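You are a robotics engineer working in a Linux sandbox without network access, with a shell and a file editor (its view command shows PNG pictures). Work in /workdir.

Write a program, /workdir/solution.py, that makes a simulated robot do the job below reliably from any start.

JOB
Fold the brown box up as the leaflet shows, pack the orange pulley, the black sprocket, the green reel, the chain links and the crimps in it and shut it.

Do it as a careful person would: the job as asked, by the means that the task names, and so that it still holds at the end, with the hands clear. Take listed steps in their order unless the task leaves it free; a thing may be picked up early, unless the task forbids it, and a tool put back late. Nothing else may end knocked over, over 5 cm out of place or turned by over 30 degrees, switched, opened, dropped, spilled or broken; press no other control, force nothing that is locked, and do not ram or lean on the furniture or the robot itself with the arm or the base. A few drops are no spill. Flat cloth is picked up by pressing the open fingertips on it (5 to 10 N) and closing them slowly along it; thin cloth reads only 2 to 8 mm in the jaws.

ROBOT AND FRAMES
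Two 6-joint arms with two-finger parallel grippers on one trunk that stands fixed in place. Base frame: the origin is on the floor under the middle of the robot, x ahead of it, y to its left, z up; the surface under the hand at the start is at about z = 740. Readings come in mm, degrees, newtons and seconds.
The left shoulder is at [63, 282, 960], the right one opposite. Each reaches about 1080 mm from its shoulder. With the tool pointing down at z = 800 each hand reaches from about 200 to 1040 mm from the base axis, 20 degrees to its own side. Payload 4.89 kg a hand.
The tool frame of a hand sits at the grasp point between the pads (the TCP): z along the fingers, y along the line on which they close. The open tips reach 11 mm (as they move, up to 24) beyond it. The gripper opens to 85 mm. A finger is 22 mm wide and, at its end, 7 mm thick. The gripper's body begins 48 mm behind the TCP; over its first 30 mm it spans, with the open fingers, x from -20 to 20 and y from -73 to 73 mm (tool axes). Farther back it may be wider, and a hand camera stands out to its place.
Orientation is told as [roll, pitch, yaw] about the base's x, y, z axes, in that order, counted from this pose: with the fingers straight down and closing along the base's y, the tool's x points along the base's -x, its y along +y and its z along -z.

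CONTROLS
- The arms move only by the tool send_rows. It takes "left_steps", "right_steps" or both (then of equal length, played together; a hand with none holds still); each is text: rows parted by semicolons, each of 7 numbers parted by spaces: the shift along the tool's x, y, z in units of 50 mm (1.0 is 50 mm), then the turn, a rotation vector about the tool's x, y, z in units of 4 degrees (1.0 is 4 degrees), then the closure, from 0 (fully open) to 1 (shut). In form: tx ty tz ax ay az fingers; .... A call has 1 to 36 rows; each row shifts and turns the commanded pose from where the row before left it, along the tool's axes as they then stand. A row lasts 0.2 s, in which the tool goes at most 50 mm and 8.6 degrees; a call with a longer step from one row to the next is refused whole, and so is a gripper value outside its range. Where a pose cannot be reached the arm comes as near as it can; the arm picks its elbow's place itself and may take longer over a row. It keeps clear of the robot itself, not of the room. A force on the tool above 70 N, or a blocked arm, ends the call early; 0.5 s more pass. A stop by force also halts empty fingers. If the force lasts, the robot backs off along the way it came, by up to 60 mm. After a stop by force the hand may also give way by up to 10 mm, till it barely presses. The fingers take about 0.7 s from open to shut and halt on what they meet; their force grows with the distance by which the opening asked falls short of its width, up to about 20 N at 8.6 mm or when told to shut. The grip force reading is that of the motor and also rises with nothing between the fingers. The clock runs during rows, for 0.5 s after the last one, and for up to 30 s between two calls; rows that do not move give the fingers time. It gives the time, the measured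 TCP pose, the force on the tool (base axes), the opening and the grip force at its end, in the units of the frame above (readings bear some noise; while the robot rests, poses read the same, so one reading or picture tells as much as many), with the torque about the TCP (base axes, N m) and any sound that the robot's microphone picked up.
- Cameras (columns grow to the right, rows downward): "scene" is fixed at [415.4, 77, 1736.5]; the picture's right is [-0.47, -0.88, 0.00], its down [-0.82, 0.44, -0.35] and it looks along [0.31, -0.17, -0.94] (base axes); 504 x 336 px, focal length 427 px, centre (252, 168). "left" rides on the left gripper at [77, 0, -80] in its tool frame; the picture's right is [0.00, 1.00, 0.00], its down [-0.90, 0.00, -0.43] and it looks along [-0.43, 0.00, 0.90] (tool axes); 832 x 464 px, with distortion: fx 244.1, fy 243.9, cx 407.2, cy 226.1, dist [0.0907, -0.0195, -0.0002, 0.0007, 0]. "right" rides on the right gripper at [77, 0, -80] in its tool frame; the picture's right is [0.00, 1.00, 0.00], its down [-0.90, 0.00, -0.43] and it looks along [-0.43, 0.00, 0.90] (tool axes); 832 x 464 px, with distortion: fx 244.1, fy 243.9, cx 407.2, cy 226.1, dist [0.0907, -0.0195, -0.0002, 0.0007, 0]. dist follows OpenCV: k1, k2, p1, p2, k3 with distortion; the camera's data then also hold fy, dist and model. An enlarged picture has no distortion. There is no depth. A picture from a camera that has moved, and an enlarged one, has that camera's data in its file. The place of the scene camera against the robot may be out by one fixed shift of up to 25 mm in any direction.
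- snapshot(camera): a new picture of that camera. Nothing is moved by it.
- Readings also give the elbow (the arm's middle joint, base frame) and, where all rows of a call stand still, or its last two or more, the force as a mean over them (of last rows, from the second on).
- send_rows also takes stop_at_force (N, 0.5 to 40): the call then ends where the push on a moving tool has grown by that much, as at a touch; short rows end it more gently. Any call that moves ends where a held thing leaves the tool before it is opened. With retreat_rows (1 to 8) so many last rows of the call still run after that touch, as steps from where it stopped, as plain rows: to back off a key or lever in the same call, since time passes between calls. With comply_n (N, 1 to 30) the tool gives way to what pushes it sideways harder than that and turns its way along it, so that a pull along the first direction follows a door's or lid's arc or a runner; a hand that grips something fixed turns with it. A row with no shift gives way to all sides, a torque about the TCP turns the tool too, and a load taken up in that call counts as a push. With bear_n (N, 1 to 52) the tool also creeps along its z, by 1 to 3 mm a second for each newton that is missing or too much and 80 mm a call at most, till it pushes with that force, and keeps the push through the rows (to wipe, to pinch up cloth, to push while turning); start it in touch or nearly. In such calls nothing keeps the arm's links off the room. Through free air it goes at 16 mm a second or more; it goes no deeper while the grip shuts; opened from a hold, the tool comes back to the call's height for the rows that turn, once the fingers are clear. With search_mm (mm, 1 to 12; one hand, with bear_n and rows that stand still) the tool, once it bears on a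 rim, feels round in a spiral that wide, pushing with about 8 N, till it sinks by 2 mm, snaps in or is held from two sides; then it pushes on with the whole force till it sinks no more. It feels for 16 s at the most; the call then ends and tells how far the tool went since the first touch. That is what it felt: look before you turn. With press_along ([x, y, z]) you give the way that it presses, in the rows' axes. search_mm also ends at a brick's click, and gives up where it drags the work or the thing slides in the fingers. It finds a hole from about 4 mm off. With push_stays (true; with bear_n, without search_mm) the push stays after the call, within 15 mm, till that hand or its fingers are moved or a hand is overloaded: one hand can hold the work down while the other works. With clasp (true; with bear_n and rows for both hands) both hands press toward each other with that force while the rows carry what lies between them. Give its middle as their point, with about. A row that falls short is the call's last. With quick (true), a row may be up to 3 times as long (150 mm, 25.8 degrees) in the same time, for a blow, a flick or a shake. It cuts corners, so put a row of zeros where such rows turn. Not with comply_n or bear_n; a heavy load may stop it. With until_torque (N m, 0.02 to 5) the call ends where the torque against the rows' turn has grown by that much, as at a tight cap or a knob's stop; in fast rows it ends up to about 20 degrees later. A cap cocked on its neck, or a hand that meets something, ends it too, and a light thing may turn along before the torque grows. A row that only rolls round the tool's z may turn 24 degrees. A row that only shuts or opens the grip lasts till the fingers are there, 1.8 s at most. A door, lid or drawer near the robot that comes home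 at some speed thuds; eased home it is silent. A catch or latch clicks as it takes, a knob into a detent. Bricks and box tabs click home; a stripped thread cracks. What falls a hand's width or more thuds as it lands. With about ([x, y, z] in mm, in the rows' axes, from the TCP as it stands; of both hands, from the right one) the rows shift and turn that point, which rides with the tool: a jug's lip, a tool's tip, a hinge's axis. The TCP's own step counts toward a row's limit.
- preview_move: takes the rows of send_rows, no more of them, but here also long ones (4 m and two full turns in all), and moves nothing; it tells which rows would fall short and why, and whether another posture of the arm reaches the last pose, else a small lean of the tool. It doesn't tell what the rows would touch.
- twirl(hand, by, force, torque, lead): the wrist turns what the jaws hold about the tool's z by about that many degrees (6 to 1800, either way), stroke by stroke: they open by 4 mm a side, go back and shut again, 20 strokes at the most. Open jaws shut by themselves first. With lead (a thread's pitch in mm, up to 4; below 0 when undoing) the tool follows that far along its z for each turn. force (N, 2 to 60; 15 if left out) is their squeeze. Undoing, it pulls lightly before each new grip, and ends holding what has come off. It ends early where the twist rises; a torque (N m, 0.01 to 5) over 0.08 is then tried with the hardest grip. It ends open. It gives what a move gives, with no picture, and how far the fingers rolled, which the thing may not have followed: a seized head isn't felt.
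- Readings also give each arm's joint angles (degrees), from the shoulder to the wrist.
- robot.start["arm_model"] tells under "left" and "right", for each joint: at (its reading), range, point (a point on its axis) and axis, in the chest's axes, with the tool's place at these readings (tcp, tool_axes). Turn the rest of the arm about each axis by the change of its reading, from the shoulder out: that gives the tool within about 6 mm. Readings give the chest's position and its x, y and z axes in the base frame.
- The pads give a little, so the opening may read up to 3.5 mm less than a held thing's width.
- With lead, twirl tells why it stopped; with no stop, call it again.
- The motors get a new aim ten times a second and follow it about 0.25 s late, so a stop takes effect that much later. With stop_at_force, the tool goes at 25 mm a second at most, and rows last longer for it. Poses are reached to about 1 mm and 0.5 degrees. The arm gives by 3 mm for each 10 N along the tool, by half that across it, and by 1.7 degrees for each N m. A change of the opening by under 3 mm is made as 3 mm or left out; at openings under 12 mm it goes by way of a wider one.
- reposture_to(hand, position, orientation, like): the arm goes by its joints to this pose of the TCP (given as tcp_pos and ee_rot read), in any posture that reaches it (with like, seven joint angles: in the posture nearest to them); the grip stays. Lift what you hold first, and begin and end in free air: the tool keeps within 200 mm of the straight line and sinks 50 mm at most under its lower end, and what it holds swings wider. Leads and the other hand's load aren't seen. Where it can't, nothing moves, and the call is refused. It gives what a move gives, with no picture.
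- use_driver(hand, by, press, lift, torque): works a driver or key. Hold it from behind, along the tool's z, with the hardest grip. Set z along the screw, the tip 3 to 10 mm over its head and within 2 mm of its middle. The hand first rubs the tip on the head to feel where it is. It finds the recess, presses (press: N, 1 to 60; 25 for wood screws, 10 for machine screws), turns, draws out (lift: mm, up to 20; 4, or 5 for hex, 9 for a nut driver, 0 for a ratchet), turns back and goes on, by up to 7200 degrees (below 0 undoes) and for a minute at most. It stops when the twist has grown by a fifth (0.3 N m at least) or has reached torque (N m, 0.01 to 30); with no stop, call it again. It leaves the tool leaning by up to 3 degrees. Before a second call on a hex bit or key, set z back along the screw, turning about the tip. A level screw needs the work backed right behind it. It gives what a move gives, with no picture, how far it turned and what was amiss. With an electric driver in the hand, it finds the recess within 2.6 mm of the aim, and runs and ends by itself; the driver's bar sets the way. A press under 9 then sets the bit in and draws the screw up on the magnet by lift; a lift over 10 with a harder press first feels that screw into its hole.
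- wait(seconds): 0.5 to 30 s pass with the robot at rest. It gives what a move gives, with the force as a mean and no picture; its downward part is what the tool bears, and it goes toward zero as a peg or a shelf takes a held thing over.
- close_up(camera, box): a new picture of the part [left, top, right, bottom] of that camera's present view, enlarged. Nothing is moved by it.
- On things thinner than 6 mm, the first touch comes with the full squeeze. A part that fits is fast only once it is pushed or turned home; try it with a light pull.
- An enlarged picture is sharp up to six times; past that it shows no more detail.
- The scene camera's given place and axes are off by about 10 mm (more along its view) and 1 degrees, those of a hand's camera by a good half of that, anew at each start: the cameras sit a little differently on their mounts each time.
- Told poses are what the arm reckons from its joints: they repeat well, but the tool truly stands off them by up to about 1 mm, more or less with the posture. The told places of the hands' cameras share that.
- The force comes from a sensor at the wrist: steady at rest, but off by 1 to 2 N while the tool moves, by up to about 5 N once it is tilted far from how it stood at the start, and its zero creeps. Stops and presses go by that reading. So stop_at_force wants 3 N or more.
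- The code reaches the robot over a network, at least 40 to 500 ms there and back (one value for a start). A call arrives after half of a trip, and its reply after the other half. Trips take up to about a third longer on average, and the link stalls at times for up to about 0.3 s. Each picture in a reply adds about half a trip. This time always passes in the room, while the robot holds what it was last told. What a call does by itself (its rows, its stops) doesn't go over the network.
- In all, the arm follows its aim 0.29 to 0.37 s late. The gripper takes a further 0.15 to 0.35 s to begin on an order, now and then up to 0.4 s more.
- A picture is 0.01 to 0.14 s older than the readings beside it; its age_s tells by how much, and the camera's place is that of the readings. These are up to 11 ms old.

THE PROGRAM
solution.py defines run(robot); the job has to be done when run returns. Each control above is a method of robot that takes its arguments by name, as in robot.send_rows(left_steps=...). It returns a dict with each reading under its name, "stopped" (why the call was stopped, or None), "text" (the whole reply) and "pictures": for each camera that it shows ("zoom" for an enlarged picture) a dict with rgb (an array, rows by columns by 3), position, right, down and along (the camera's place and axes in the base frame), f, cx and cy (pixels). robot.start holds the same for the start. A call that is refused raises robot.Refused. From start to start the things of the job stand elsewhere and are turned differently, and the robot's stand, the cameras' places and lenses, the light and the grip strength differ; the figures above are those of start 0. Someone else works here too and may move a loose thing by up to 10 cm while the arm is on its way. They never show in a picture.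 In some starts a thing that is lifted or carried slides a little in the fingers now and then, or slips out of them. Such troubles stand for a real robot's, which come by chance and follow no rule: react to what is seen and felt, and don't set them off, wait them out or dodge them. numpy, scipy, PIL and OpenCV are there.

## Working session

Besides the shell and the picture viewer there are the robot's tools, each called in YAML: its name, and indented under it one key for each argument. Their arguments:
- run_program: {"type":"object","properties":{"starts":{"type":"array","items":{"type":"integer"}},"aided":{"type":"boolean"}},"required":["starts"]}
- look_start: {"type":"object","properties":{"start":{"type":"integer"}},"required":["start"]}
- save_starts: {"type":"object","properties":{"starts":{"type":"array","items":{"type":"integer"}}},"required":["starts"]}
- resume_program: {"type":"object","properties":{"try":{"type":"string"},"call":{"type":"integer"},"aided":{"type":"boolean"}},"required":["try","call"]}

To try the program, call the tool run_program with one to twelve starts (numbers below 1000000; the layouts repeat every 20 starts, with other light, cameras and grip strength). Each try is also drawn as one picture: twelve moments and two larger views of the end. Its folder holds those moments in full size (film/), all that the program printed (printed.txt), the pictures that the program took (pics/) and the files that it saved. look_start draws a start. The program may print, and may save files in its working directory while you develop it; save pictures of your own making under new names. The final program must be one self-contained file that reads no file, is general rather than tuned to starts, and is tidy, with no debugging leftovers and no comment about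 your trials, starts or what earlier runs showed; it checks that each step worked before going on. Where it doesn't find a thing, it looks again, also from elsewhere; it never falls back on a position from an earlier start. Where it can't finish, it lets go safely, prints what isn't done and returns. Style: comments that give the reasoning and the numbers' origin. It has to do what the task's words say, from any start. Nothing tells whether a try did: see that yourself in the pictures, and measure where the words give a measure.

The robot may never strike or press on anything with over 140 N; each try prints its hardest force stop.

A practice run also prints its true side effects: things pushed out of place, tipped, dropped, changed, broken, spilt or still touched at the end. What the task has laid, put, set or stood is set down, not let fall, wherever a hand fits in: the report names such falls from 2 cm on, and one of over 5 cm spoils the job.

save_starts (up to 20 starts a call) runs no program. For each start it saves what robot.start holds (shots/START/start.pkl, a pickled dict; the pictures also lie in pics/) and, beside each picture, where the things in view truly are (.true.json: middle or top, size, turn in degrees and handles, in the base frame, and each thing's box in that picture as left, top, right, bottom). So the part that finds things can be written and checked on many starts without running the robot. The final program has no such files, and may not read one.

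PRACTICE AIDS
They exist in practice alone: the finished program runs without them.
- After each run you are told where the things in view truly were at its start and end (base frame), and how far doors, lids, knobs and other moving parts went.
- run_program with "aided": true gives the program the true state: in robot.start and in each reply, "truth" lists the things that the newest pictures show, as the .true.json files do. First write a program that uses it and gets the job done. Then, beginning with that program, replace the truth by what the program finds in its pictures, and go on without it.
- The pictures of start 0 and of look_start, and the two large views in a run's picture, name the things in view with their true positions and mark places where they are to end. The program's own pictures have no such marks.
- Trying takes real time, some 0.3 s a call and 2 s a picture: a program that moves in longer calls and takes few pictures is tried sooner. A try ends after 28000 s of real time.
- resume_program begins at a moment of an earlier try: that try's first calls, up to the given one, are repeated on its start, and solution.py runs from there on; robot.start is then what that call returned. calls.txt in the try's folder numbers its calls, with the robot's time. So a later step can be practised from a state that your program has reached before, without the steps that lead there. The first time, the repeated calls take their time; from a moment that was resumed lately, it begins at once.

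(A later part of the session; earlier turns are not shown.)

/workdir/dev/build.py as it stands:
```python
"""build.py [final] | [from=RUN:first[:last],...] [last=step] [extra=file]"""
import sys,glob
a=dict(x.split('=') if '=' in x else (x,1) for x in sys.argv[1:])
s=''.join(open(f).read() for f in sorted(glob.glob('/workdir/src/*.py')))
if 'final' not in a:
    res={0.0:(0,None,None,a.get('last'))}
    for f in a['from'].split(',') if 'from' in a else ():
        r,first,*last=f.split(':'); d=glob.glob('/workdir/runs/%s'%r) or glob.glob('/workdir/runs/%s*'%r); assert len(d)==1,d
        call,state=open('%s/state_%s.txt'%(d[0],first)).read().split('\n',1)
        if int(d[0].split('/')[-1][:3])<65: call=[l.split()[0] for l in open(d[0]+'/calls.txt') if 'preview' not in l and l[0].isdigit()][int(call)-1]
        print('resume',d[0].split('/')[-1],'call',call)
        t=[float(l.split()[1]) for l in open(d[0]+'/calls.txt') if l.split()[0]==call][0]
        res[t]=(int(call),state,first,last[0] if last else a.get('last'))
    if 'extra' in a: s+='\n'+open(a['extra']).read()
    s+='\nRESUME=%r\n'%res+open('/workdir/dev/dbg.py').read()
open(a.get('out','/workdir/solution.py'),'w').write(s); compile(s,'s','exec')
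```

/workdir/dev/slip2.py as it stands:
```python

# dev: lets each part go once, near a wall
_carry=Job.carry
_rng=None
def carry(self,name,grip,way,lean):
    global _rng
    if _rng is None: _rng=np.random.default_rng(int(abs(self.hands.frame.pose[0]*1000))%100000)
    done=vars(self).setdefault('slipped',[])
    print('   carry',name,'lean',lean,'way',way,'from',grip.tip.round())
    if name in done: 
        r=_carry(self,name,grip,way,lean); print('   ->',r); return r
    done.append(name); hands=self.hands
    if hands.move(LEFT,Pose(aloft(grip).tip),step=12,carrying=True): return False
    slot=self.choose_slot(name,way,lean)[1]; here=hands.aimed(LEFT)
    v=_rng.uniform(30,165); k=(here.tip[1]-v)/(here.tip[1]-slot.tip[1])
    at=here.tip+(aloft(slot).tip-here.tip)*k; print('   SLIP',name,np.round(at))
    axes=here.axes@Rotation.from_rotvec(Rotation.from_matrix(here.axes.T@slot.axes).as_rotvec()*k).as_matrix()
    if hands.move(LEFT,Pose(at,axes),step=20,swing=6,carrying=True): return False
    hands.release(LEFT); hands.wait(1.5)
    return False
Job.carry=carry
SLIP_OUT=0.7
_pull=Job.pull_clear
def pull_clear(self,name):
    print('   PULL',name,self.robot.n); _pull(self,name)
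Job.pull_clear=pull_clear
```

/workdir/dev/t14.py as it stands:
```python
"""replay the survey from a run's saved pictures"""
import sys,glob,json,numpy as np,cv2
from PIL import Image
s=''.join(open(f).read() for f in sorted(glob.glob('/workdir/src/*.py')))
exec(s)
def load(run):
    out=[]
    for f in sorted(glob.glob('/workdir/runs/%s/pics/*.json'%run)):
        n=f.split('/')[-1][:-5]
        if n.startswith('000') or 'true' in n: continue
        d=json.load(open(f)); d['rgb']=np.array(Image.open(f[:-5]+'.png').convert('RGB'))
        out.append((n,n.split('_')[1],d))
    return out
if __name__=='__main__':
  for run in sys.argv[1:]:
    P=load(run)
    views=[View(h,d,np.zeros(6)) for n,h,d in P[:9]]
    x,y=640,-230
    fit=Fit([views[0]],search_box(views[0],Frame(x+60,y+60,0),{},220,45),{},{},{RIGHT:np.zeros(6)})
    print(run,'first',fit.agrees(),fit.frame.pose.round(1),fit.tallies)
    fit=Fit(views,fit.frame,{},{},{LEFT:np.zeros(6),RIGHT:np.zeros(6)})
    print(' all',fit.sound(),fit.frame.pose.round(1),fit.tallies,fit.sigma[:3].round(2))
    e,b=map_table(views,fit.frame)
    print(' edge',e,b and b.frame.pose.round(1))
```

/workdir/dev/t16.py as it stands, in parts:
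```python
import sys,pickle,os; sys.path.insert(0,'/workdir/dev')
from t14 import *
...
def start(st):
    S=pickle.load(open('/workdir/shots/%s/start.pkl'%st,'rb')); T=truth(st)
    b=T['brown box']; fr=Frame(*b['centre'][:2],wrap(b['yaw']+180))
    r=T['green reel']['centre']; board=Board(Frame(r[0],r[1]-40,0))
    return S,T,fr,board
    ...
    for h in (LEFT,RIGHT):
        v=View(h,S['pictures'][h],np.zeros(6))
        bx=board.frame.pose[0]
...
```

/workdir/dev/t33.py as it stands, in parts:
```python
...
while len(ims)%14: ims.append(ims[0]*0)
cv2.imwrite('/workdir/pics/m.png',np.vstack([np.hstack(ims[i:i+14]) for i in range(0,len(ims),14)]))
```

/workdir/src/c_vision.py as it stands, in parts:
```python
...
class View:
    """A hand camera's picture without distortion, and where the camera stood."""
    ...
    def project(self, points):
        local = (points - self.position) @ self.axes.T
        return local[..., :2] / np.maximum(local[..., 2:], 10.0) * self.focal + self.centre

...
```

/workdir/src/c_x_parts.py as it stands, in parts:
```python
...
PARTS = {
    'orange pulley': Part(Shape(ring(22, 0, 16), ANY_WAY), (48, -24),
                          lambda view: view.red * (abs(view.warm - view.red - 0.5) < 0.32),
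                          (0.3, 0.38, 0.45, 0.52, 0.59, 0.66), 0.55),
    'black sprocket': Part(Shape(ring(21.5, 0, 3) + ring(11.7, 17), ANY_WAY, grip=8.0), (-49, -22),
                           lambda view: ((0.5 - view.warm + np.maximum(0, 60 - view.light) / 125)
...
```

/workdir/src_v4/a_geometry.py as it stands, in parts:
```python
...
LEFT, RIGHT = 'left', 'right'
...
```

```bash
cd /workdir && head -8 dev/t16.py | cut -c1-160; mv src src_new && cp -r src_v4 src && python3 dev/t19.py | cut -c1-110; rm -r src && mv src_new src; cat > dev/t35.py <<'EOF'
import sys,pickle,os; sys.path.insert(0,'/workdir/dev')
from t16 import *
ims=[]; part=PARTS['orange pulley']
for st in '1 3 4 7 8 9 13 14 16 17 19 1000 1001 1008 0 2 5 6 10 11 12 15 18 1002 1003 1004 1005 1006'.split():
    S,T,fr,board=start(st); v=View(LEFT,S['pictures'][LEFT],np.zeros(6)); t=T['orange pulley']
    x,y=v.project(np.array(t['centre'],float)).astype(int); c=part.colour(v)
    im=v.rgb[:,:,::-1].astype(np.uint8).copy(); m=np.zeros_like(im)
    for i,lv in enumerate(part.levels): m[c>lv]=(255-200*i//len(part.levels),250*i//len(part.levels),250*i//len(part.levels))
    crop=lambda a:cv2.resize(np.pad(a,((25,25),(25,25),(0,0)))[y:y+50,x:x+50],(100,100))
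    o=np.vstack([crop(im),crop(m)]); cv2.putText(o,st,(2,112),0,.4,(255,255,255)); ims.append(o)
cv2.imwrite('/workdir/pics/m.png',np.vstack([np.hstack(ims[i:i+14]) for i in range(0,len(ims),14)]))
EOF
python3 dev/t35.py
```

```text
import sys,pickle,os; sys.path.insert(0,'/workdir/dev')
from t14 import *
def truth(st):
    T={}
    for c in ('scene','left','right'):
        d=json.load(open('/workdir/shots/%s/pics/000_%s.true.json'%(st,c)))
        for t in (d if isinstance(d,list) else d.get('things',d)):
            T[t['name']]=t
orange pulley ok 46 othershape 0 miss ['1', '3', '4', '7', '8', '9', '13', '14', '16', '17', '19', '206', '100
black sprocket ok 103 othershape 0 miss [] false []
green reel ok 95 othershape 0 miss ['1', '1008', '1009'] false []
chain links ok 57 othershape 0 miss ['1064'] false []
crimps ok 51 othershape 0 miss ['1095'] false []
```

View /workdir/pics/m.png

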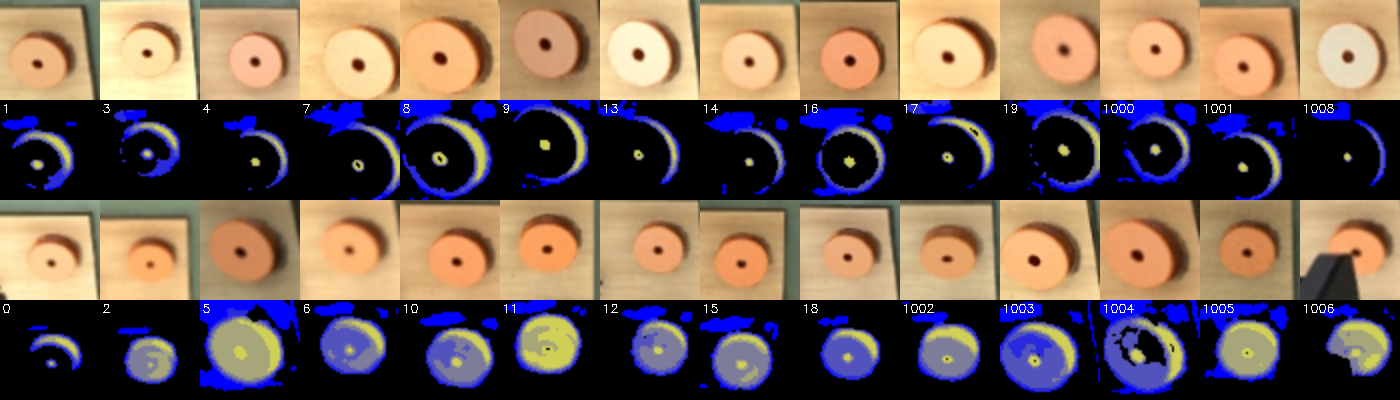

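```bash
cd /workdir && python3 dev/build.py extra=dev/slip2.py; for r in runs/083*; do grep -A2 "== pack" $r/printed.txt | tail -2 | cut -c1-40 | tr '\n' '|'; echo; done
```

```text
    238 out pull(32,267,10) e1.8 spro(71|    241 out pull(29,267,10) e1.4|
    242 out pull(33,266,10) e1.9 spro(73|    245 out pull(32,266,10) e1.4|
    243 out pull(43,265,10) e1.3 spro(80|    246 out pull(40,265,10) e2.3|
    230 out pull(44,268,10) e0.6 spro(80|    233 out pull(43,268,10) e0.7|
    235 out pull(24,270,10) e0.2 spro(66|    238 out pull(23,270,10) e0.9|
    235 out pull(42,264,10) e1.3 spro(79|    238 out pull(39,264,10) e1.3|
    236 out pull(27,270,10) e1.2 spro(68|    239 out pull(26,270,10) e1.8|
    230 out pull(44,266,10) e0.8 spro(81|    233 out pull(43,266,10) e0.6 reel(12|
```

run_program:
  starts: [302,303,306,308,309,310,311,312]
  aided: true

```text
start 302: the program ran to its end; ended at 1186 s after 483 calls; force stops 0; side effects: none; picture: runs/084_start302/film.png
truly, at the start (base frame, mm): brown box middle [828.0, -193.0, 741.0], turned -176.0 degrees; orange pulley middle [765.0, 170.0, 758.0], turned -90.0 degrees; brown box inside top [828.0, -194.0, 743.0], turned -176.0 degrees; black sprocket middle [805.0, 90.0, 758.0], turned -90.0 degrees; green reel middle [850.0, 170.0, 759.0], turned -90.0 degrees; chain links middle [895.0, 90.0, 759.0], turned -90.0 degrees; crimps middle [940.0, 170.0, 759.0], turned -90.0 degrees; brown box right side middle [715.0, -201.0, 741.0], turned to 0.0 degrees (shut 90.0, open 0.0); brown box right back ear middle [723.0, -306.0, 741.0], turned to 0.0 degrees (shut 90.0, open 0.0); brown box right front ear middle [707.0, -94.0, 741.0], turned to -0.0 degrees (shut 90.0, open 0.0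); brown box right lid wing middle [742.0, -409.0, 741.0], turned to 0.0 degrees (shut 90.0, open 0.0); brown box back wall middle [836.0, -298.0, 741.0], turned to -0.0 degrees (shut 90.0, open 0.0); goods board middle [850.0, 130.0, 745.0], turned -90.0 degrees; duster middle [924.0, 429.0, 760.0], its own corners [[854.0, 343.0, 741.0], [952.0, 386.0, 741.0], [1019.0, 548.0, 758.0], [901.0, 362.0, 798.0]], 27% lying open; brown box front wall middle [820.0, -87.0, 741.0], turned to -0.0 degrees (shut 90.0, open 0.0); brown box lid middle [844.0, -398.0, 741.0], turned to 0.0 degrees (shut 90.0, open 0.0)
truly, at the end (base frame, mm): brown box middle [734.0, -98.0, 741.0], turned -178.0 degrees; orange pulley middle [779.0, -121.0, 751.0], turned -18.0 degrees; brown box inside top [734.0, -100.0, 743.0], turned -178.0 degrees; black sprocket middle [698.0, -122.0, 751.0], turned 24.0 degrees; green reel middle [738.0, -91.0, 752.0], turned -98.0 degrees; chain links middle [809.0, -26.0, 801.0], turned -52.0 degrees; crimps middle [940.0, 170.0, 759.0], turned -90.0 degrees; brown box wall top middle [732.0, -19.0, 790.0], turned to 81.0 degrees (shut 90.0, open 0.0); brown box lid flap middle [740.0, -305.0, 902.0], turned to 85.0 degrees (shut 90.0, open 0.0); brown box inner wall middle [732.0, -23.0, 767.0], turned to 98.0 degrees (shut 90.0, open 0.0); brown box left side middle [823.0, -96.0, 766.0], turned to 89.0 degrees (shut 90.0, open 0.0); brown box front wall middle [732.0, -16.0, 766.0], turned to 89.5 degrees (shut 90.0, open 0.0); brown box right lid wing middle [646.0, -259.0, 844.0], turned to 65.4 degrees (shut 90.0, open 0.0); brown box left back ear middle [799.0, -173.0, 766.0], turned to 92.7 degrees (shut 90.0, open 0.0); brown box left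 lid wing middle [824.0, -253.0, 845.0], turned to 87.4 degrees (shut 90.0, open 0.0); brown box right side middle [645.0, -100.0, 766.0], turned to 88.7 degrees (shut 90.0, open 0.0)
truly, parts that move: brown box right side turns from 90 (shut) to 0 (open) degrees: 0 at the start, -0.2 to 137.8 on the way, 88.7 at the end; brown box right back ear turns from 90 (shut) to 0 (open) degrees: 0 at the start, -6.9 to 172 on the way, 92.9 at the end; brown box right front ear turns from 90 (shut) to 0 (open) degrees: -0 at the start, -6.9 to 163.9 on the way, 89.6 at the end; brown box right lid wing turns from 90 (shut) to 0 (open) degrees: 0 at the start, 0 to 111.8 on the way, 65.4 at the end; brown box back wall turns from 90 (shut) to 0 (open) degrees: -0 at the start, -0.1 to 42.8 on the way, 42.7 at the end; brown box front wall turns from 90 (shut) to 0 (open) degrees: -0 at the start, -0 to 89.9 on the way, 89.5 at the end; brown box lid turns from 90 (shut) to 0 (open) degrees: 0 at the start, -3.1 to 17.1 on the way, 4.9 at the end; brown box wall top turns from 90 (shut) to 0 (open) degrees: -0 at the start, -0 to 96.6 on the way, 81 at the end

start 303: the program ran to its end; ended at 1124 s after 501 calls; force stops 0; side effects: none; picture: runs/084_start303/film.png
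truly, at the start (base frame, mm): brown box middle [745.0, -199.0, 741.0], turned -180.0 degrees; orange pulley middle [665.0, 170.0, 758.0], turned -90.0 degrees; brown box inside top [745.0, -200.0, 743.0], turned -180.0 degrees; black sprocket middle [705.0, 90.0, 758.0], turned -90.0 degrees; green reel middle [750.0, 170.0, 759.0], turned -90.0 degrees; chain links middle [795.0, 90.0, 759.0], turned -90.0 degrees; crimps middle [840.0, 170.0, 759.0], turned -90.0 degrees; brown box right back ear middle [632.0, -304.0, 741.0], turned to 0.0 degrees (shut 90.0, open 0.0); brown box back wall middle [745.0, -305.0, 741.0], turned to -0.0 degrees (shut 90.0, open 0.0); brown box right side middle [632.0, -199.0, 741.0], turned to 0.0 degrees (shut 90.0, open 0.0); duster middle [824.0, 429.0, 760.0], its own corners [[754.0, 343.0, 741.0], [852.0, 386.0, 741.0], [919.0, 548.0, 758.0], [801.0, 362.0, 798.0]], 27% lying open; brown box right lid wing middle [643.0, -408.0, 741.0], turned to 0.0 degrees (shut 90.0, open 0.0); goods board middle [750.0, 130.0, 745.0], turned -90.0 degrees; brown box lid middle [745.0, -405.0, 741.0], turned to 0.0 degrees (shut 90.0, open 0.0); brown box right front ear middle [631.0, -92.0, 741.0], turned to -0.0 degrees (shut 90.0, open 0.0); brown box left back ear middle [858.0, -304.0, 741.0], turned to 0.0 degrees (shut 90.0, open 0.0)
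truly, at the end (base frame, mm): brown box lid middle [634.0, -103.0, 786.0], turned to 92.0 degrees (shut 90.0, open 0.0); brown box wall top middle [631.0, -20.0, 790.0], turned to 80.5 degrees (shut 90.0, open 0.0); brown box right lid wing middle [548.0, -104.0, 768.0], turned to 87.8 degrees (shut 90.0, open 0.0); brown box right side middle [544.0, -102.0, 766.0], turned to 89.5 degrees (shut 90.0, open 0.0); brown box inner wall middle [631.0, -24.0, 767.0], turned to 98.5 degrees (shut 90.0, open 0.0); brown box lid flap middle [631.0, -27.0, 763.0], turned to 88.3 degrees (shut 90.0, open 0.0); brown box front wall middle [630.0, -17.0, 766.0], turned to 89.5 degrees (shut 90.0, open 0.0); brown box right back ear middle [574.0, -178.0, 766.0], turned to 92.2 degrees (shut 90.0, open 0.0); brown box back wall middle [636.0, -180.0, 766.0], turned to 90.5 degrees (shut 90.0, open 0.0); brown box left side middle [722.0, -95.0, 766.0], turned to 89.5 degrees (shut 90.0, open 0.0); goods board middle [750.0, 130.0, 745.0], turned -90.0 degrees; box leaflet middle [972.0, -122.0, 885.0], turned -88.0 degrees
truly, parts that move: brown box right back ear turns from 90 (shut) to 0 (open) degrees: 0 at the start, -10.1 to 172 on the way, 92.2 at the end; brown box back wall turns from 90 (shut) to 0 (open) degrees: -0 at the start, -0.1 to 90.5 on the way, 90.5 at the end; brown box right side turns from 90 (shut) to 0 (open) degrees: 0 at the start, -0.1 to 139.4 on the way, 89.5 at the end; brown box right lid wing turns from 90 (shut) to 0 (open) degrees: 0 at the start, 0 to 112.1 on the way, 87.8 at the end; brown box lid turns from 90 (shut) to 0 (open) degrees: 0 at the start, -0.7 to 92 on the way, 92 at the end; brown box right front ear turns from 90 (shut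) to 0 (open) degrees: -0 at the start, -10.1 to 164.7 on the way, 89.6 at the end; brown box left back ear turns from 90 (shut) to 0 (open) degrees: 0 at the start, -11.7 to 172 on the way, 91.9 at the end; brown box front wall turns from 90 (shut) to 0 (open) degrees: -0 at the start, -0 to 90.6 on the way, 89.5 at the end

start 306: the program ran to its end; ended at 1500 s after 589 calls; force stops 0; side effects: spare links was dropped, not set down; spare crimps was dropped, not set down; chain links was let fall 5 cm into its place; crimps was let fall 6 cm into its place; picture: runs/084_start306/film.png
truly, at the start (base frame, mm): brown box middle [738.0, -181.0, 741.0], turned 173.0 degrees; orange pulley middle [665.0, 170.0, 758.0], turned -90.0 degrees; brown box inside top [738.0, -182.0, 743.0], turned 173.0 degrees; black sprocket middle [705.0, 90.0, 758.0], turned -90.0 degrees; green reel middle [750.0, 170.0, 759.0], turned -90.0 degrees; chain links middle [795.0, 90.0, 759.0], turned -90.0 degrees; crimps middle [840.0, 170.0, 759.0], turned -90.0 degrees; brown box right back ear middle [614.0, -272.0, 741.0], turned to 0.0 degrees (shut 90.0, open 0.0); brown box back wall middle [726.0, -286.0, 741.0], turned to -0.0 degrees (shut 90.0, open 0.0); brown box right side middle [626.0, -167.0, 741.0], turned to 0.0 degrees (shut 90.0, open 0.0); brown box right lid wing middle [611.0, -376.0, 741.0], turned to 0.0 degrees (shut 90.0, open 0.0); brown box lid middle [714.0, -385.0, 741.0], turned to 0.0 degrees (shut 90.0, open 0.0); brown box right front ear middle [639.0, -61.0, 741.0], turned to -0.0 degrees (shut 90.0, open 0.0); brown box left back ear middle [838.0, -298.0, 741.0], turned to 0.0 degrees (shut 90.0, open 0.0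); brown box front wall middle [751.0, -76.0, 741.0], turned to -0.0 degrees (shut 90.0, open 0.0); brown box left side middle [851.0, -194.0, 741.0], turned to 0.0 degrees (shut 90.0, open 0.0)
truly, at the end (base frame, mm): brown box middle [635.0, -101.0, 741.0], turned -180.0 degrees; orange pulley middle [677.0, -126.0, 751.0], turned -14.0 degrees; brown box inside top [635.0, -103.0, 743.0], turned -180.0 degrees; black sprocket middle [585.0, -124.0, 751.0], turned 168.0 degrees; green reel middle [633.0, -143.0, 752.0], turned -107.0 degrees; chain links middle [670.0, -65.0, 752.0], turned 80.0 degrees; crimps middle [726.0, 40.0, 755.0], turned -28.0 degrees; brown box wall top middle [635.0, -22.0, 790.0], turned to 80.6 degrees (shut 90.0, open 0.0); brown box lid flap middle [635.0, -309.0, 900.0], turned to 85.0 degrees (shut 90.0, open 0.0); brown box inner wall middle [635.0, -26.0, 767.0], turned to 98.4 degrees (shut 90.0, open 0.0); brown box front wall middle [635.0, -19.0, 766.0], turned to 89.5 degrees (shut 90.0, open 0.0); brown box left side middle [724.0, -101.0, 766.0], turned to 89.3 degrees (shut 90.0, open 0.0); brown box right lid wing middle [543.0, -260.0, 844.0], turned to 65.0 degrees (shut 90.0, open 0.0); brown box left back ear middle [697.0, -177.0, 766.0], turned to 94.9 degrees (shut 90.0, open 0.0); brown box left lid wing middle [721.0, -259.0, 845.0], turned to 86.6 degrees (shut 90.0, open 0.0); brown box right side middle [545.0, -101.0, 766.0], turned to 89.3 degrees (shut 90.0, open 0.0)
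truly, parts that move: brown box right back ear turns from 90 (shut) to 0 (open) degrees: 0 at the start, -11.1 to 172 on the way, 93.7 at the end; brown box back wall turns from 90 (shut) to 0 (open) degrees: -0 at the start, -0.1 to 42.7 on the way, 42.3 at the end; brown box right side turns from 90 (shut) to 0 (open) degrees: 0 at the start, -0.1 to 139.8 on the way, 89.3 at the end; brown box right lid wing turns from 90 (shut) to 0 (open) degrees: 0 at the start, -3.2 to 111.3 on the way, 65 at the end; brown box lid turns from 90 (shut) to 0 (open) degrees: 0 at the start, -4 to 17.1 on the way, 4.8 at the end; brown box right front ear turns from 90 (shut) to 0 (open) degrees: -0 at the start, -11.1 to 163.4 on the way, 89.6 at the end; brown box left back ear turns from 90 (shut) to 0 (open) degrees: 0 at the start, -11.5 to 172 on the way, 94.9 at the end; brown box front wall turns from 90 (shut) to 0 (open) degrees: -0 at the start, -0 to 89.6 on the way, 89.5 at the end

start 308: the program ran to its end; ended at 1221 s after 545 calls; force stops 0; side effects: none; picture: runs/084_start308/film.png
truly, at the start (base frame, mm): brown box middle [671.0, -188.0, 741.0], turned 173.0 degrees; orange pulley middle [615.0, 170.0, 758.0], turned -90.0 degrees; brown box inside top [671.0, -190.0, 743.0], turned 173.0 degrees; black sprocket middle [655.0, 90.0, 758.0], turned -90.0 degrees; green reel middle [700.0, 170.0, 759.0], turned -90.0 degrees; chain links middle [745.0, 90.0, 759.0], turned -90.0 degrees; crimps middle [790.0, 170.0, 759.0], turned -90.0 degrees; duster middle [774.0, 429.0, 760.0], its own corners [[704.0, 343.0, 741.0], [802.0, 386.0, 741.0], [869.0, 548.0, 758.0], [751.0, 362.0, 798.0]], 27% lying open; brown box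 right side middle [559.0, -175.0, 741.0], turned to 0.0 degrees (shut 90.0, open 0.0); goods board middle [700.0, 130.0, 745.0], turned -90.0 degrees; brown box right back ear middle [546.0, -279.0, 741.0], turned to 0.0 degrees (shut 90.0, open 0.0); brown box right front ear middle [572.0, -68.0, 741.0], turned to -0.0 degrees (shut 90.0, open 0.0); brown box back wall middle [658.0, -293.0, 741.0], turned to -0.0 degrees (shut 90.0, open 0.0); brown box front wall middle [684.0, -83.0, 741.0], turned to -0.0 degrees (shut 90.0, open 0.0); brown box wall top middle [687.0, -56.0, 741.0], turned to -0.0 degrees (shut 90.0, open 0.0); brown box right lid wing middle [544.0, -384.0, 741.0], turned to 0.0 degrees (shut 90.0, open 0.0)
truly, at the end (base frame, mm): brown box middle [585.0, -103.0, 741.0], turned 179.0 degrees; brown box lid middle [585.0, -111.0, 794.0], turned to 89.3 degrees (shut 90.0, open 0.0); brown box right lid wing middle [499.0, -106.0, 776.0], turned to 87.5 degrees (shut 90.0, open 0.0); brown box wall top middle [585.0, -25.0, 790.0], turned to 82.8 degrees (shut 90.0, open 0.0); brown box right side middle [495.0, -103.0, 766.0], turned to 88.9 degrees (shut 90.0, open 0.0); brown box lid flap middle [585.0, -33.0, 780.0], turned to 89.5 degrees (shut 90.0, open 0.0); brown box right front ear middle [525.0, -24.0, 766.0], turned to 89.6 degrees (shut 90.0, open 0.0); brown box inner wall middle [585.0, -29.0, 767.0], turned to 96.3 degrees (shut 90.0, open 0.0); brown box front wall middle [585.0, -22.0, 766.0], turned to 89.4 degrees (shut 90.0, open 0.0); brown box right back ear middle [521.0, -181.0, 766.0], turned to 89.3 degrees (shut 90.0, open 0.0); brown box back wall middle [584.0, -186.0, 766.0], turned to 87.1 degrees (shut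 90.0, open 0.0); brown box left side middle [674.0, -104.0, 766.0], turned to 88.9 degrees (shut 90.0, open 0.0); goods board middle [700.0, 130.0, 745.0], turned -90.0 degrees; box leaflet middle [923.0, -188.0, 885.0], turned -92.0 degrees
truly, parts that move: brown box right side turns from 90 (shut) to 0 (open) degrees: 0 at the start, -0.2 to 139.8 on the way, 88.9 at the end; brown box right back ear turns from 90 (shut) to 0 (open) degrees: 0 at the start, -11 to 172 on the way, 89.3 at the end; brown box right front ear turns from 90 (shut) to 0 (open) degrees: -0 at the start, -11.1 to 165.9 on the way, 89.6 at the end; brown box back wall turns from 90 (shut) to 0 (open) degrees: -0 at the start, -0.1 to 87.1 on the way, 87.1 at the end; brown box front wall turns from 90 (shut) to 0 (open) degrees: -0 at the start, -0 to 90.4 on the way, 89.4 at the end; brown box wall top turns from 90 (shut) to 0 (open) degrees: -0 at the start, -0 to 88.5 on the way, 82.8 at the end; brown box right lid wing turns from 90 (shut) to 0 (open) degrees: 0 at the start, -3.9 to 111.5 on the way, 87.5 at the end; brown box inner wall turns from 90 (shut) to 0 (open) degrees: 0 at the start, 0 to 106.9 on the way, 96.3 at the end

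start 309: the program ran to its end; ended at 1616 s after 755 calls; force stops 0; side effects: none; picture: runs/084_start309/film.png
truly, at the start (base frame, mm): brown box middle [647.0, -154.0, 741.0], turned 170.0 degrees; orange pulley middle [565.0, 220.0, 758.0], turned -90.0 degrees; brown box inside top [647.0, -156.0, 743.0], turned 170.0 degrees; black sprocket middle [605.0, 140.0, 758.0], turned -90.0 degrees; green reel middle [650.0, 220.0, 759.0], turned -90.0 degrees; chain links middle [695.0, 140.0, 759.0], turned -90.0 degrees; crimps middle [740.0, 220.0, 759.0], turned -90.0 degrees; duster middle [724.0, 479.0, 760.0], its own corners [[654.0, 393.0, 741.0], [752.0, 436.0, 741.0], [819.0, 598.0, 758.0], [701.0, 412.0, 798.0]], 27% lying open; brown box right side middle [536.0, -135.0, 741.0], turned to 0.0 degrees (shut 90.0, open 0.0); brown box right back ear middle [517.0, -238.0, 741.0], turned to 0.0 degrees (shut 90.0, open 0.0); brown box back wall middle [628.0, -259.0, 741.0], turned to -0.0 degrees (shut 90.0, open 0.0); goods board middle [650.0, 180.0, 745.0], turned -90.0 degrees; brown box right front ear middle [555.0, -29.0, 741.0], turned to -0.0 degrees (shut 90.0, open 0.0); brown box front wall middle [666.0, -50.0, 741.0], turned to -0.0 degrees (shut 90.0, open 0.0); brown box right lid wing middle [509.0, -342.0, 741.0], turned to 0.0 degrees (shut 90.0, open 0.0); brown box lid middle [611.0, -358.0, 741.0], turned to 0.0 degrees (shut 90.0, open 0.0)
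truly, at the end (base frame, mm): brown box middle [537.0, -49.0, 741.0], turned -179.0 degrees; orange pulley middle [583.0, -73.0, 751.0], turned 171.0 degrees; brown box inside top [537.0, -51.0, 743.0], turned -179.0 degrees; black sprocket middle [506.0, -71.0, 751.0], turned -14.0 degrees; green reel middle [542.0, -32.0, 752.0], turned -138.0 degrees; chain links middle [491.0, -18.0, 752.0], turned -29.0 degrees; crimps middle [741.0, 222.0, 759.0], turned -90.0 degrees; brown box lid flap middle [539.0, -260.0, 899.0], turned to 83.2 degrees (shut 90.0, open 0.0); brown box wall top middle [536.0, 29.0, 790.0], turned to 86.6 degrees (shut 90.0, open 0.0); brown box inner wall middle [536.0, 26.0, 766.0], turned to 92.5 degrees (shut 90.0, open 0.0); brown box right lid wing middle [446.0, -211.0, 843.0], turned to 64.3 degrees (shut 90.0, open 0.0); brown box front wall middle [536.0, 33.0, 766.0], turned to 89.4 degrees (shut 90.0, open 0.0); brown box left side middle [626.0, -48.0, 766.0], turned to 89.0 degrees (shut 90.0, open 0.0); brown box left back ear middle [600.0, -125.0, 766.0], turned to 93.7 degrees (shut 90.0, open 0.0); brown box left lid wing middle [624.0, -207.0, 844.0], turned to 87.2 degrees (shut 90.0, open 0.0); brown box right side middle [447.0, -50.0, 766.0], turned to 89.0 degrees (shut 90.0, open 0.0)
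truly, parts that move: brown box right side turns from 90 (shut) to 0 (open) degrees: 0 at the start, -0.3 to 139.1 on the way, 89 at the end; brown box right back ear turns from 90 (shut) to 0 (open) degrees: 0 at the start, -9.6 to 172 on the way, 92.3 at the end; brown box back wall turns from 90 (shut) to 0 (open) degrees: -0 at the start, -0.1 to 42.2 on the way, 41.8 at the end; brown box right front ear turns from 90 (shut) to 0 (open) degrees: -0 at the start, -9.6 to 164.6 on the way, 89.6 at the end; brown box front wall turns from 90 (shut) to 0 (open) degrees: -0 at the start, -0 to 90.7 on the way, 89.4 at the end; brown box right lid wing turns from 90 (shut) to 0 (open) degrees: 0 at the start, -0.5 to 110.3 on the way, 64.3 at the end; brown box lid turns from 90 (shut) to 0 (open) degrees: 0 at the start, -0.3 to 17 on the way, 4.6 at the end; brown box left side turns from 90 (shut) to 0 (open) degrees: 0 at the start, 0 to 140.1 on the way, 89 at the end

start 310: the program ran to its end; ended at 1718 s after 626 calls; force stops 0; side effects: none; picture: runs/084_start310/film.png
truly, at the start (base frame, mm): brown box middle [714.0, -189.0, 741.0], turned 161.0 degrees; orange pulley middle [665.0, 170.0, 758.0], turned -90.0 degrees; brown box inside top [713.0, -191.0, 743.0], turned 161.0 degrees; black sprocket middle [705.0, 90.0, 758.0], turned -90.0 degrees; green reel middle [750.0, 170.0, 759.0], turned -90.0 degrees; chain links middle [795.0, 90.0, 759.0], turned -90.0 degrees; crimps middle [840.0, 170.0, 759.0], turned -90.0 degrees; brown box back wall middle [678.0, -289.0, 741.0], turned to -0.0 degrees (shut 90.0, open 0.0); brown box left back ear middle [785.0, -326.0, 741.0], turned to 0.0 degrees (shut 90.0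, open 0.0); brown box lid middle [645.0, -384.0, 741.0], turned to 0.0 degrees (shut 90.0, open 0.0); brown box left side middle [820.0, -227.0, 741.0], turned to 0.0 degrees (shut 90.0, open 0.0); brown box left lid wing middle [741.0, -421.0, 741.0], turned to 0.0 degrees (shut 90.0, open 0.0); brown box right back ear middle [572.0, -251.0, 741.0], turned to 0.0 degrees (shut 90.0, open 0.0); box leaflet middle [961.0, -199.0, 885.0], turned -89.0 degrees; brown box right lid wing middle [547.0, -352.0, 741.0], turned to 0.0 degrees (shut 90.0, open 0.0); brown box right side middle [607.0, -151.0, 741.0], turned to 0.0 degrees (shut 90.0, open 0.0)
truly, at the end (base frame, mm): brown box lid middle [634.0, -106.0, 786.0], turned to 91.9 degrees (shut 90.0, open 0.0); brown box wall top middle [633.0, -23.0, 790.0], turned to 80.7 degrees (shut 90.0, open 0.0); brown box right lid wing middle [549.0, -105.0, 768.0], turned to 87.8 degrees (shut 90.0, open 0.0); brown box right side middle [545.0, -103.0, 766.0], turned to 89.6 degrees (shut 90.0, open 0.0); brown box inner wall middle [633.0, -27.0, 767.0], turned to 98.3 degrees (shut 90.0, open 0.0); brown box lid flap middle [633.0, -30.0, 763.0], turned to 88.4 degrees (shut 90.0, open 0.0); brown box front wall middle [633.0, -20.0, 766.0], turned to 89.5 degrees (shut 90.0, open 0.0); brown box right back ear middle [573.0, -179.0, 766.0], turned to 94.1 degrees (shut 90.0, open 0.0); brown box back wall middle [635.0, -183.0, 766.0], turned to 90.6 degrees (shut 90.0, open 0.0); brown box left side middle [723.0, -100.0, 766.0], turned to 89.6 degrees (shut 90.0, open 0.0); goods board middle [750.0, 130.0, 745.0], turned -90.0 degrees; box leaflet middle [961.0, -199.0, 885.0], turned -89.0 degrees
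truly, parts that move: brown box back wall turns from 90 (shut) to 0 (open) degrees: -0 at the start, -0.1 to 90.6 on the way, 90.6 at the end; brown box left back ear turns from 90 (shut) to 0 (open) degrees: 0 at the start, -10.7 to 172 on the way, 94 at the end; brown box lid turns from 90 (shut) to 0 (open) degrees: 0 at the start, -4.1 to 91.9 on the way, 91.9 at the end; brown box left side turns from 90 (shut) to 0 (open) degrees: 0 at the start, 0 to 139.6 on the way, 89.6 at the end; brown box left lid wing turns from 90 (shut) to 0 (open) degrees: 0 at the start, 0 to 147.9 on the way, 87.8 at the end; brown box right back ear turns from 90 (shut) to 0 (open) degrees: 0 at the start, -9.7 to 172 on the way, 94.1 at the end; brown box right lid wing turns from 90 (shut) to 0 (open) degrees: 0 at the start, -1.4 to 111.8 on the way, 87.8 at the end; brown box right side turns from 90 (shut) to 0 (open) degrees: 0 at the start, -0.4 to 139.2 on the way, 89.6 at the end

start 311: the program ran to its end; ended at 1035 s after 462 calls; force stops 0; side effects: spare sprocket was dropped, not set down; black sprocket was let fall 6 cm into its place; picture: runs/084_start311/film.png
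truly, at the start (base frame, mm): brown box middle [716.0, -173.0, 741.0], turned 179.0 degrees; orange pulley middle [665.0, 170.0, 758.0], turned -90.0 degrees; brown box inside top [716.0, -175.0, 743.0], turned 179.0 degrees; black sprocket middle [705.0, 90.0, 758.0], turned -90.0 degrees; green reel middle [750.0, 170.0, 759.0], turned -90.0 degrees; chain links middle [795.0, 90.0, 759.0], turned -90.0 degrees; crimps middle [840.0, 170.0, 759.0], turned -90.0 degrees; brown box right side middle [603.0, -171.0, 741.0], turned to 0.0 degrees (shut 90.0, open 0.0); brown box right back ear middle [601.0, -276.0, 741.0], turned to 0.0 degrees (shut 90.0, open 0.0); brown box back wall middle [714.0, -279.0, 741.0], turned to -0.0 degrees (shut 90.0, open 0.0); brown box right front ear middle [605.0, -64.0, 741.0], turned to -0.0 degrees (shut 90.0, open 0.0); brown box right lid wing middle [609.0, -381.0, 741.0], turned to 0.0 degrees (shut 90.0, open 0.0); brown box front wall middle [718.0, -68.0, 741.0], turned to -0.0 degrees (shut 90.0, open 0.0); brown box lid middle [712.0, -380.0, 741.0], turned to 0.0 degrees (shut 90.0, open 0.0); brown box left side middle [830.0, -175.0, 741.0], turned to 0.0 degrees (shut 90.0, open 0.0); brown box left back ear middle [827.0, -281.0, 741.0], turned to 0.0 degrees (shut 90.0, open 0.0)
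truly, at the end (base frame, mm): brown box middle [634.0, -98.0, 741.0], turned -180.0 degrees; orange pulley middle [677.0, -122.0, 751.0], turned 63.0 degrees; brown box inside top [634.0, -99.0, 743.0], turned -180.0 degrees; black sprocket middle [662.0, 34.0, 748.0], turned -84.0 degrees; green reel middle [750.0, 170.0, 759.0], turned -90.0 degrees; chain links middle [795.0, 90.0, 759.0], turned -90.0 degrees; crimps middle [840.0, 170.0, 759.0], turned -90.0 degrees; brown box wall top middle [634.0, -19.0, 790.0], turned to 80.8 degrees (shut 90.0, open 0.0); brown box lid flap middle [635.0, -306.0, 901.0], turned to 83.6 degrees (shut 90.0, open 0.0); brown box inner wall middle [634.0, -23.0, 767.0], turned to 98.3 degrees (shut 90.0, open 0.0); brown box left side middle [724.0, -97.0, 766.0], turned to 89.2 degrees (shut 90.0, open 0.0); brown box front wall middle [634.0, -16.0, 766.0], turned to 89.5 degrees (shut 90.0, open 0.0); brown box right lid wing middle [543.0, -257.0, 844.0], turned to 65.4 degrees (shut 90.0, open 0.0); brown box right front ear middle [574.0, -19.0, 766.0], turned to 89.6 degrees (shut 90.0, open 0.0); brown box left back ear middle [697.0, -174.0, 766.0], turned to 92.8 degrees (shut 90.0, open 0.0); brown box left lid wing middle [720.0, -255.0, 845.0], turned to 87.3 degrees (shut 90.0, open 0.0)
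truly, parts that move: brown box right side turns from 90 (shut) to 0 (open) degrees: 0 at the start, -0.7 to 139.4 on the way, 89.2 at the end; brown box right back ear turns from 90 (shut) to 0 (open) degrees: 0 at the start, -10.1 to 172 on the way, 93 at the end; brown box back wall turns from 90 (shut) to 0 (open) degrees: -0 at the start, -0.1 to 42.5 on the way, 42.5 at the end; brown box right front ear turns from 90 (shut) to 0 (open) degrees: -0 at the start, -10.1 to 164.4 on the way, 89.6 at the end; brown box right lid wing turns from 90 (shut) to 0 (open) degrees: 0 at the start, 0 to 111.8 on the way, 65.4 at the end; brown box front wall turns from 90 (shut) to 0 (open) degrees: -0 at the start, -0 to 90.6 on the way, 89.5 at the end; brown box lid turns from 90 (shut) to 0 (open) degrees: 0 at the start, -3.5 to 16.7 on the way, 4.5 at the end; brown box left side turns from 90 (shut) to 0 (open) degrees: 0 at the start, 0 to 139.6 on the way, 89.2 at the end

start 312: the program ran to its end; ended at 1188 s after 543 calls; force stops 0; side effects: none; picture: runs/084_start312/film.png
truly, at the start (base frame, mm): brown box middle [748.0, -197.0, 741.0], turned 170.0 degrees; orange pulley middle [665.0, 170.0, 758.0], turned -90.0 degrees; brown box inside top [748.0, -199.0, 743.0], turned 170.0 degrees; black sprocket middle [705.0, 90.0, 758.0], turned -90.0 degrees; green reel middle [750.0, 170.0, 759.0], turned -90.0 degrees; chain links middle [795.0, 90.0, 759.0], turned -90.0 degrees; crimps middle [840.0, 170.0, 759.0], turned -90.0 degrees; brown box right back ear middle [618.0, -280.0, 741.0], turned to 0.0 degrees (shut 90.0, open 0.0); brown box back wall middle [729.0, -301.0, 741.0], turned to -0.0 degrees (shut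 90.0, open 0.0); brown box right side middle [637.0, -177.0, 741.0], turned to 0.0 degrees (shut 90.0, open 0.0); brown box right lid wing middle [609.0, -384.0, 741.0], turned to 0.0 degrees (shut 90.0, open 0.0); brown box lid middle [711.0, -400.0, 741.0], turned to 0.0 degrees (shut 90.0, open 0.0); brown box left back ear middle [840.0, -321.0, 741.0], turned to 0.0 degrees (shut 90.0, open 0.0); duster middle [824.0, 429.0, 760.0], its own corners [[754.0, 343.0, 741.0], [852.0, 386.0, 741.0], [919.0, 548.0, 758.0], [801.0, 362.0, 798.0]], 27% lying open; goods board middle [750.0, 130.0, 745.0], turned -90.0 degrees; box leaflet middle [964.0, -201.0, 885.0], turned -93.0 degrees
truly, at the end (base frame, mm): brown box lid middle [635.0, -110.0, 786.0], turned to 92.0 degrees (shut 90.0, open 0.0); brown box wall top middle [635.0, -27.0, 790.0], turned to 81.0 degrees (shut 90.0, open 0.0); brown box right lid wing middle [550.0, -108.0, 768.0], turned to 87.8 degrees (shut 90.0, open 0.0); brown box right side middle [546.0, -105.0, 766.0], turned to 89.5 degrees (shut 90.0, open 0.0); brown box inner wall middle [635.0, -31.0, 767.0], turned to 98.0 degrees (shut 90.0, open 0.0); brown box lid flap middle [635.0, -34.0, 763.0], turned to 88.3 degrees (shut 90.0, open 0.0); brown box front wall middle [635.0, -24.0, 766.0], turned to 89.5 degrees (shut 90.0, open 0.0); brown box right back ear middle [572.0, -183.0, 766.0], turned to 92.5 degrees (shut 90.0, open 0.0); brown box back wall middle [635.0, -187.0, 766.0], turned to 90.5 degrees (shut 90.0, open 0.0); brown box left side middle [724.0, -106.0, 766.0], turned to 89.6 degrees (shut 90.0, open 0.0); goods board middle [750.0, 130.0, 745.0], turned -90.0 degrees; box leaflet middle [964.0, -201.0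, 885.0], turned -93.0 degrees
truly, parts that move: brown box right back ear turns from 90 (shut) to 0 (open) degrees: 0 at the start, -8.8 to 172 on the way, 92.5 at the end; brown box back wall turns from 90 (shut) to 0 (open) degrees: -0 at the start, -0.1 to 90.5 on the way, 90.5 at the end; brown box right side turns from 90 (shut) to 0 (open) degrees: 0 at the start, -0.3 to 138.7 on the way, 89.5 at the end; brown box right lid wing turns from 90 (shut) to 0 (open) degrees: 0 at the start, -3.5 to 112.2 on the way, 87.8 at the end; brown box lid turns from 90 (shut) to 0 (open) degrees: 0 at the start, -2.8 to 92 on the way, 92 at the end; brown box left back ear turns from 90 (shut) to 0 (open) degrees: 0 at the start, -11 to 172 on the way, 94.3 at the end; brown box right front ear turns from 90 (shut) to 0 (open) degrees: -0 at the start, -8.8 to 163.8 on the way, 89.6 at the end; brown box left side turns from 90 (shut) to 0 (open) degrees: 0 at the start, 0 to 139.8 on the way, 89.6 at the end
```

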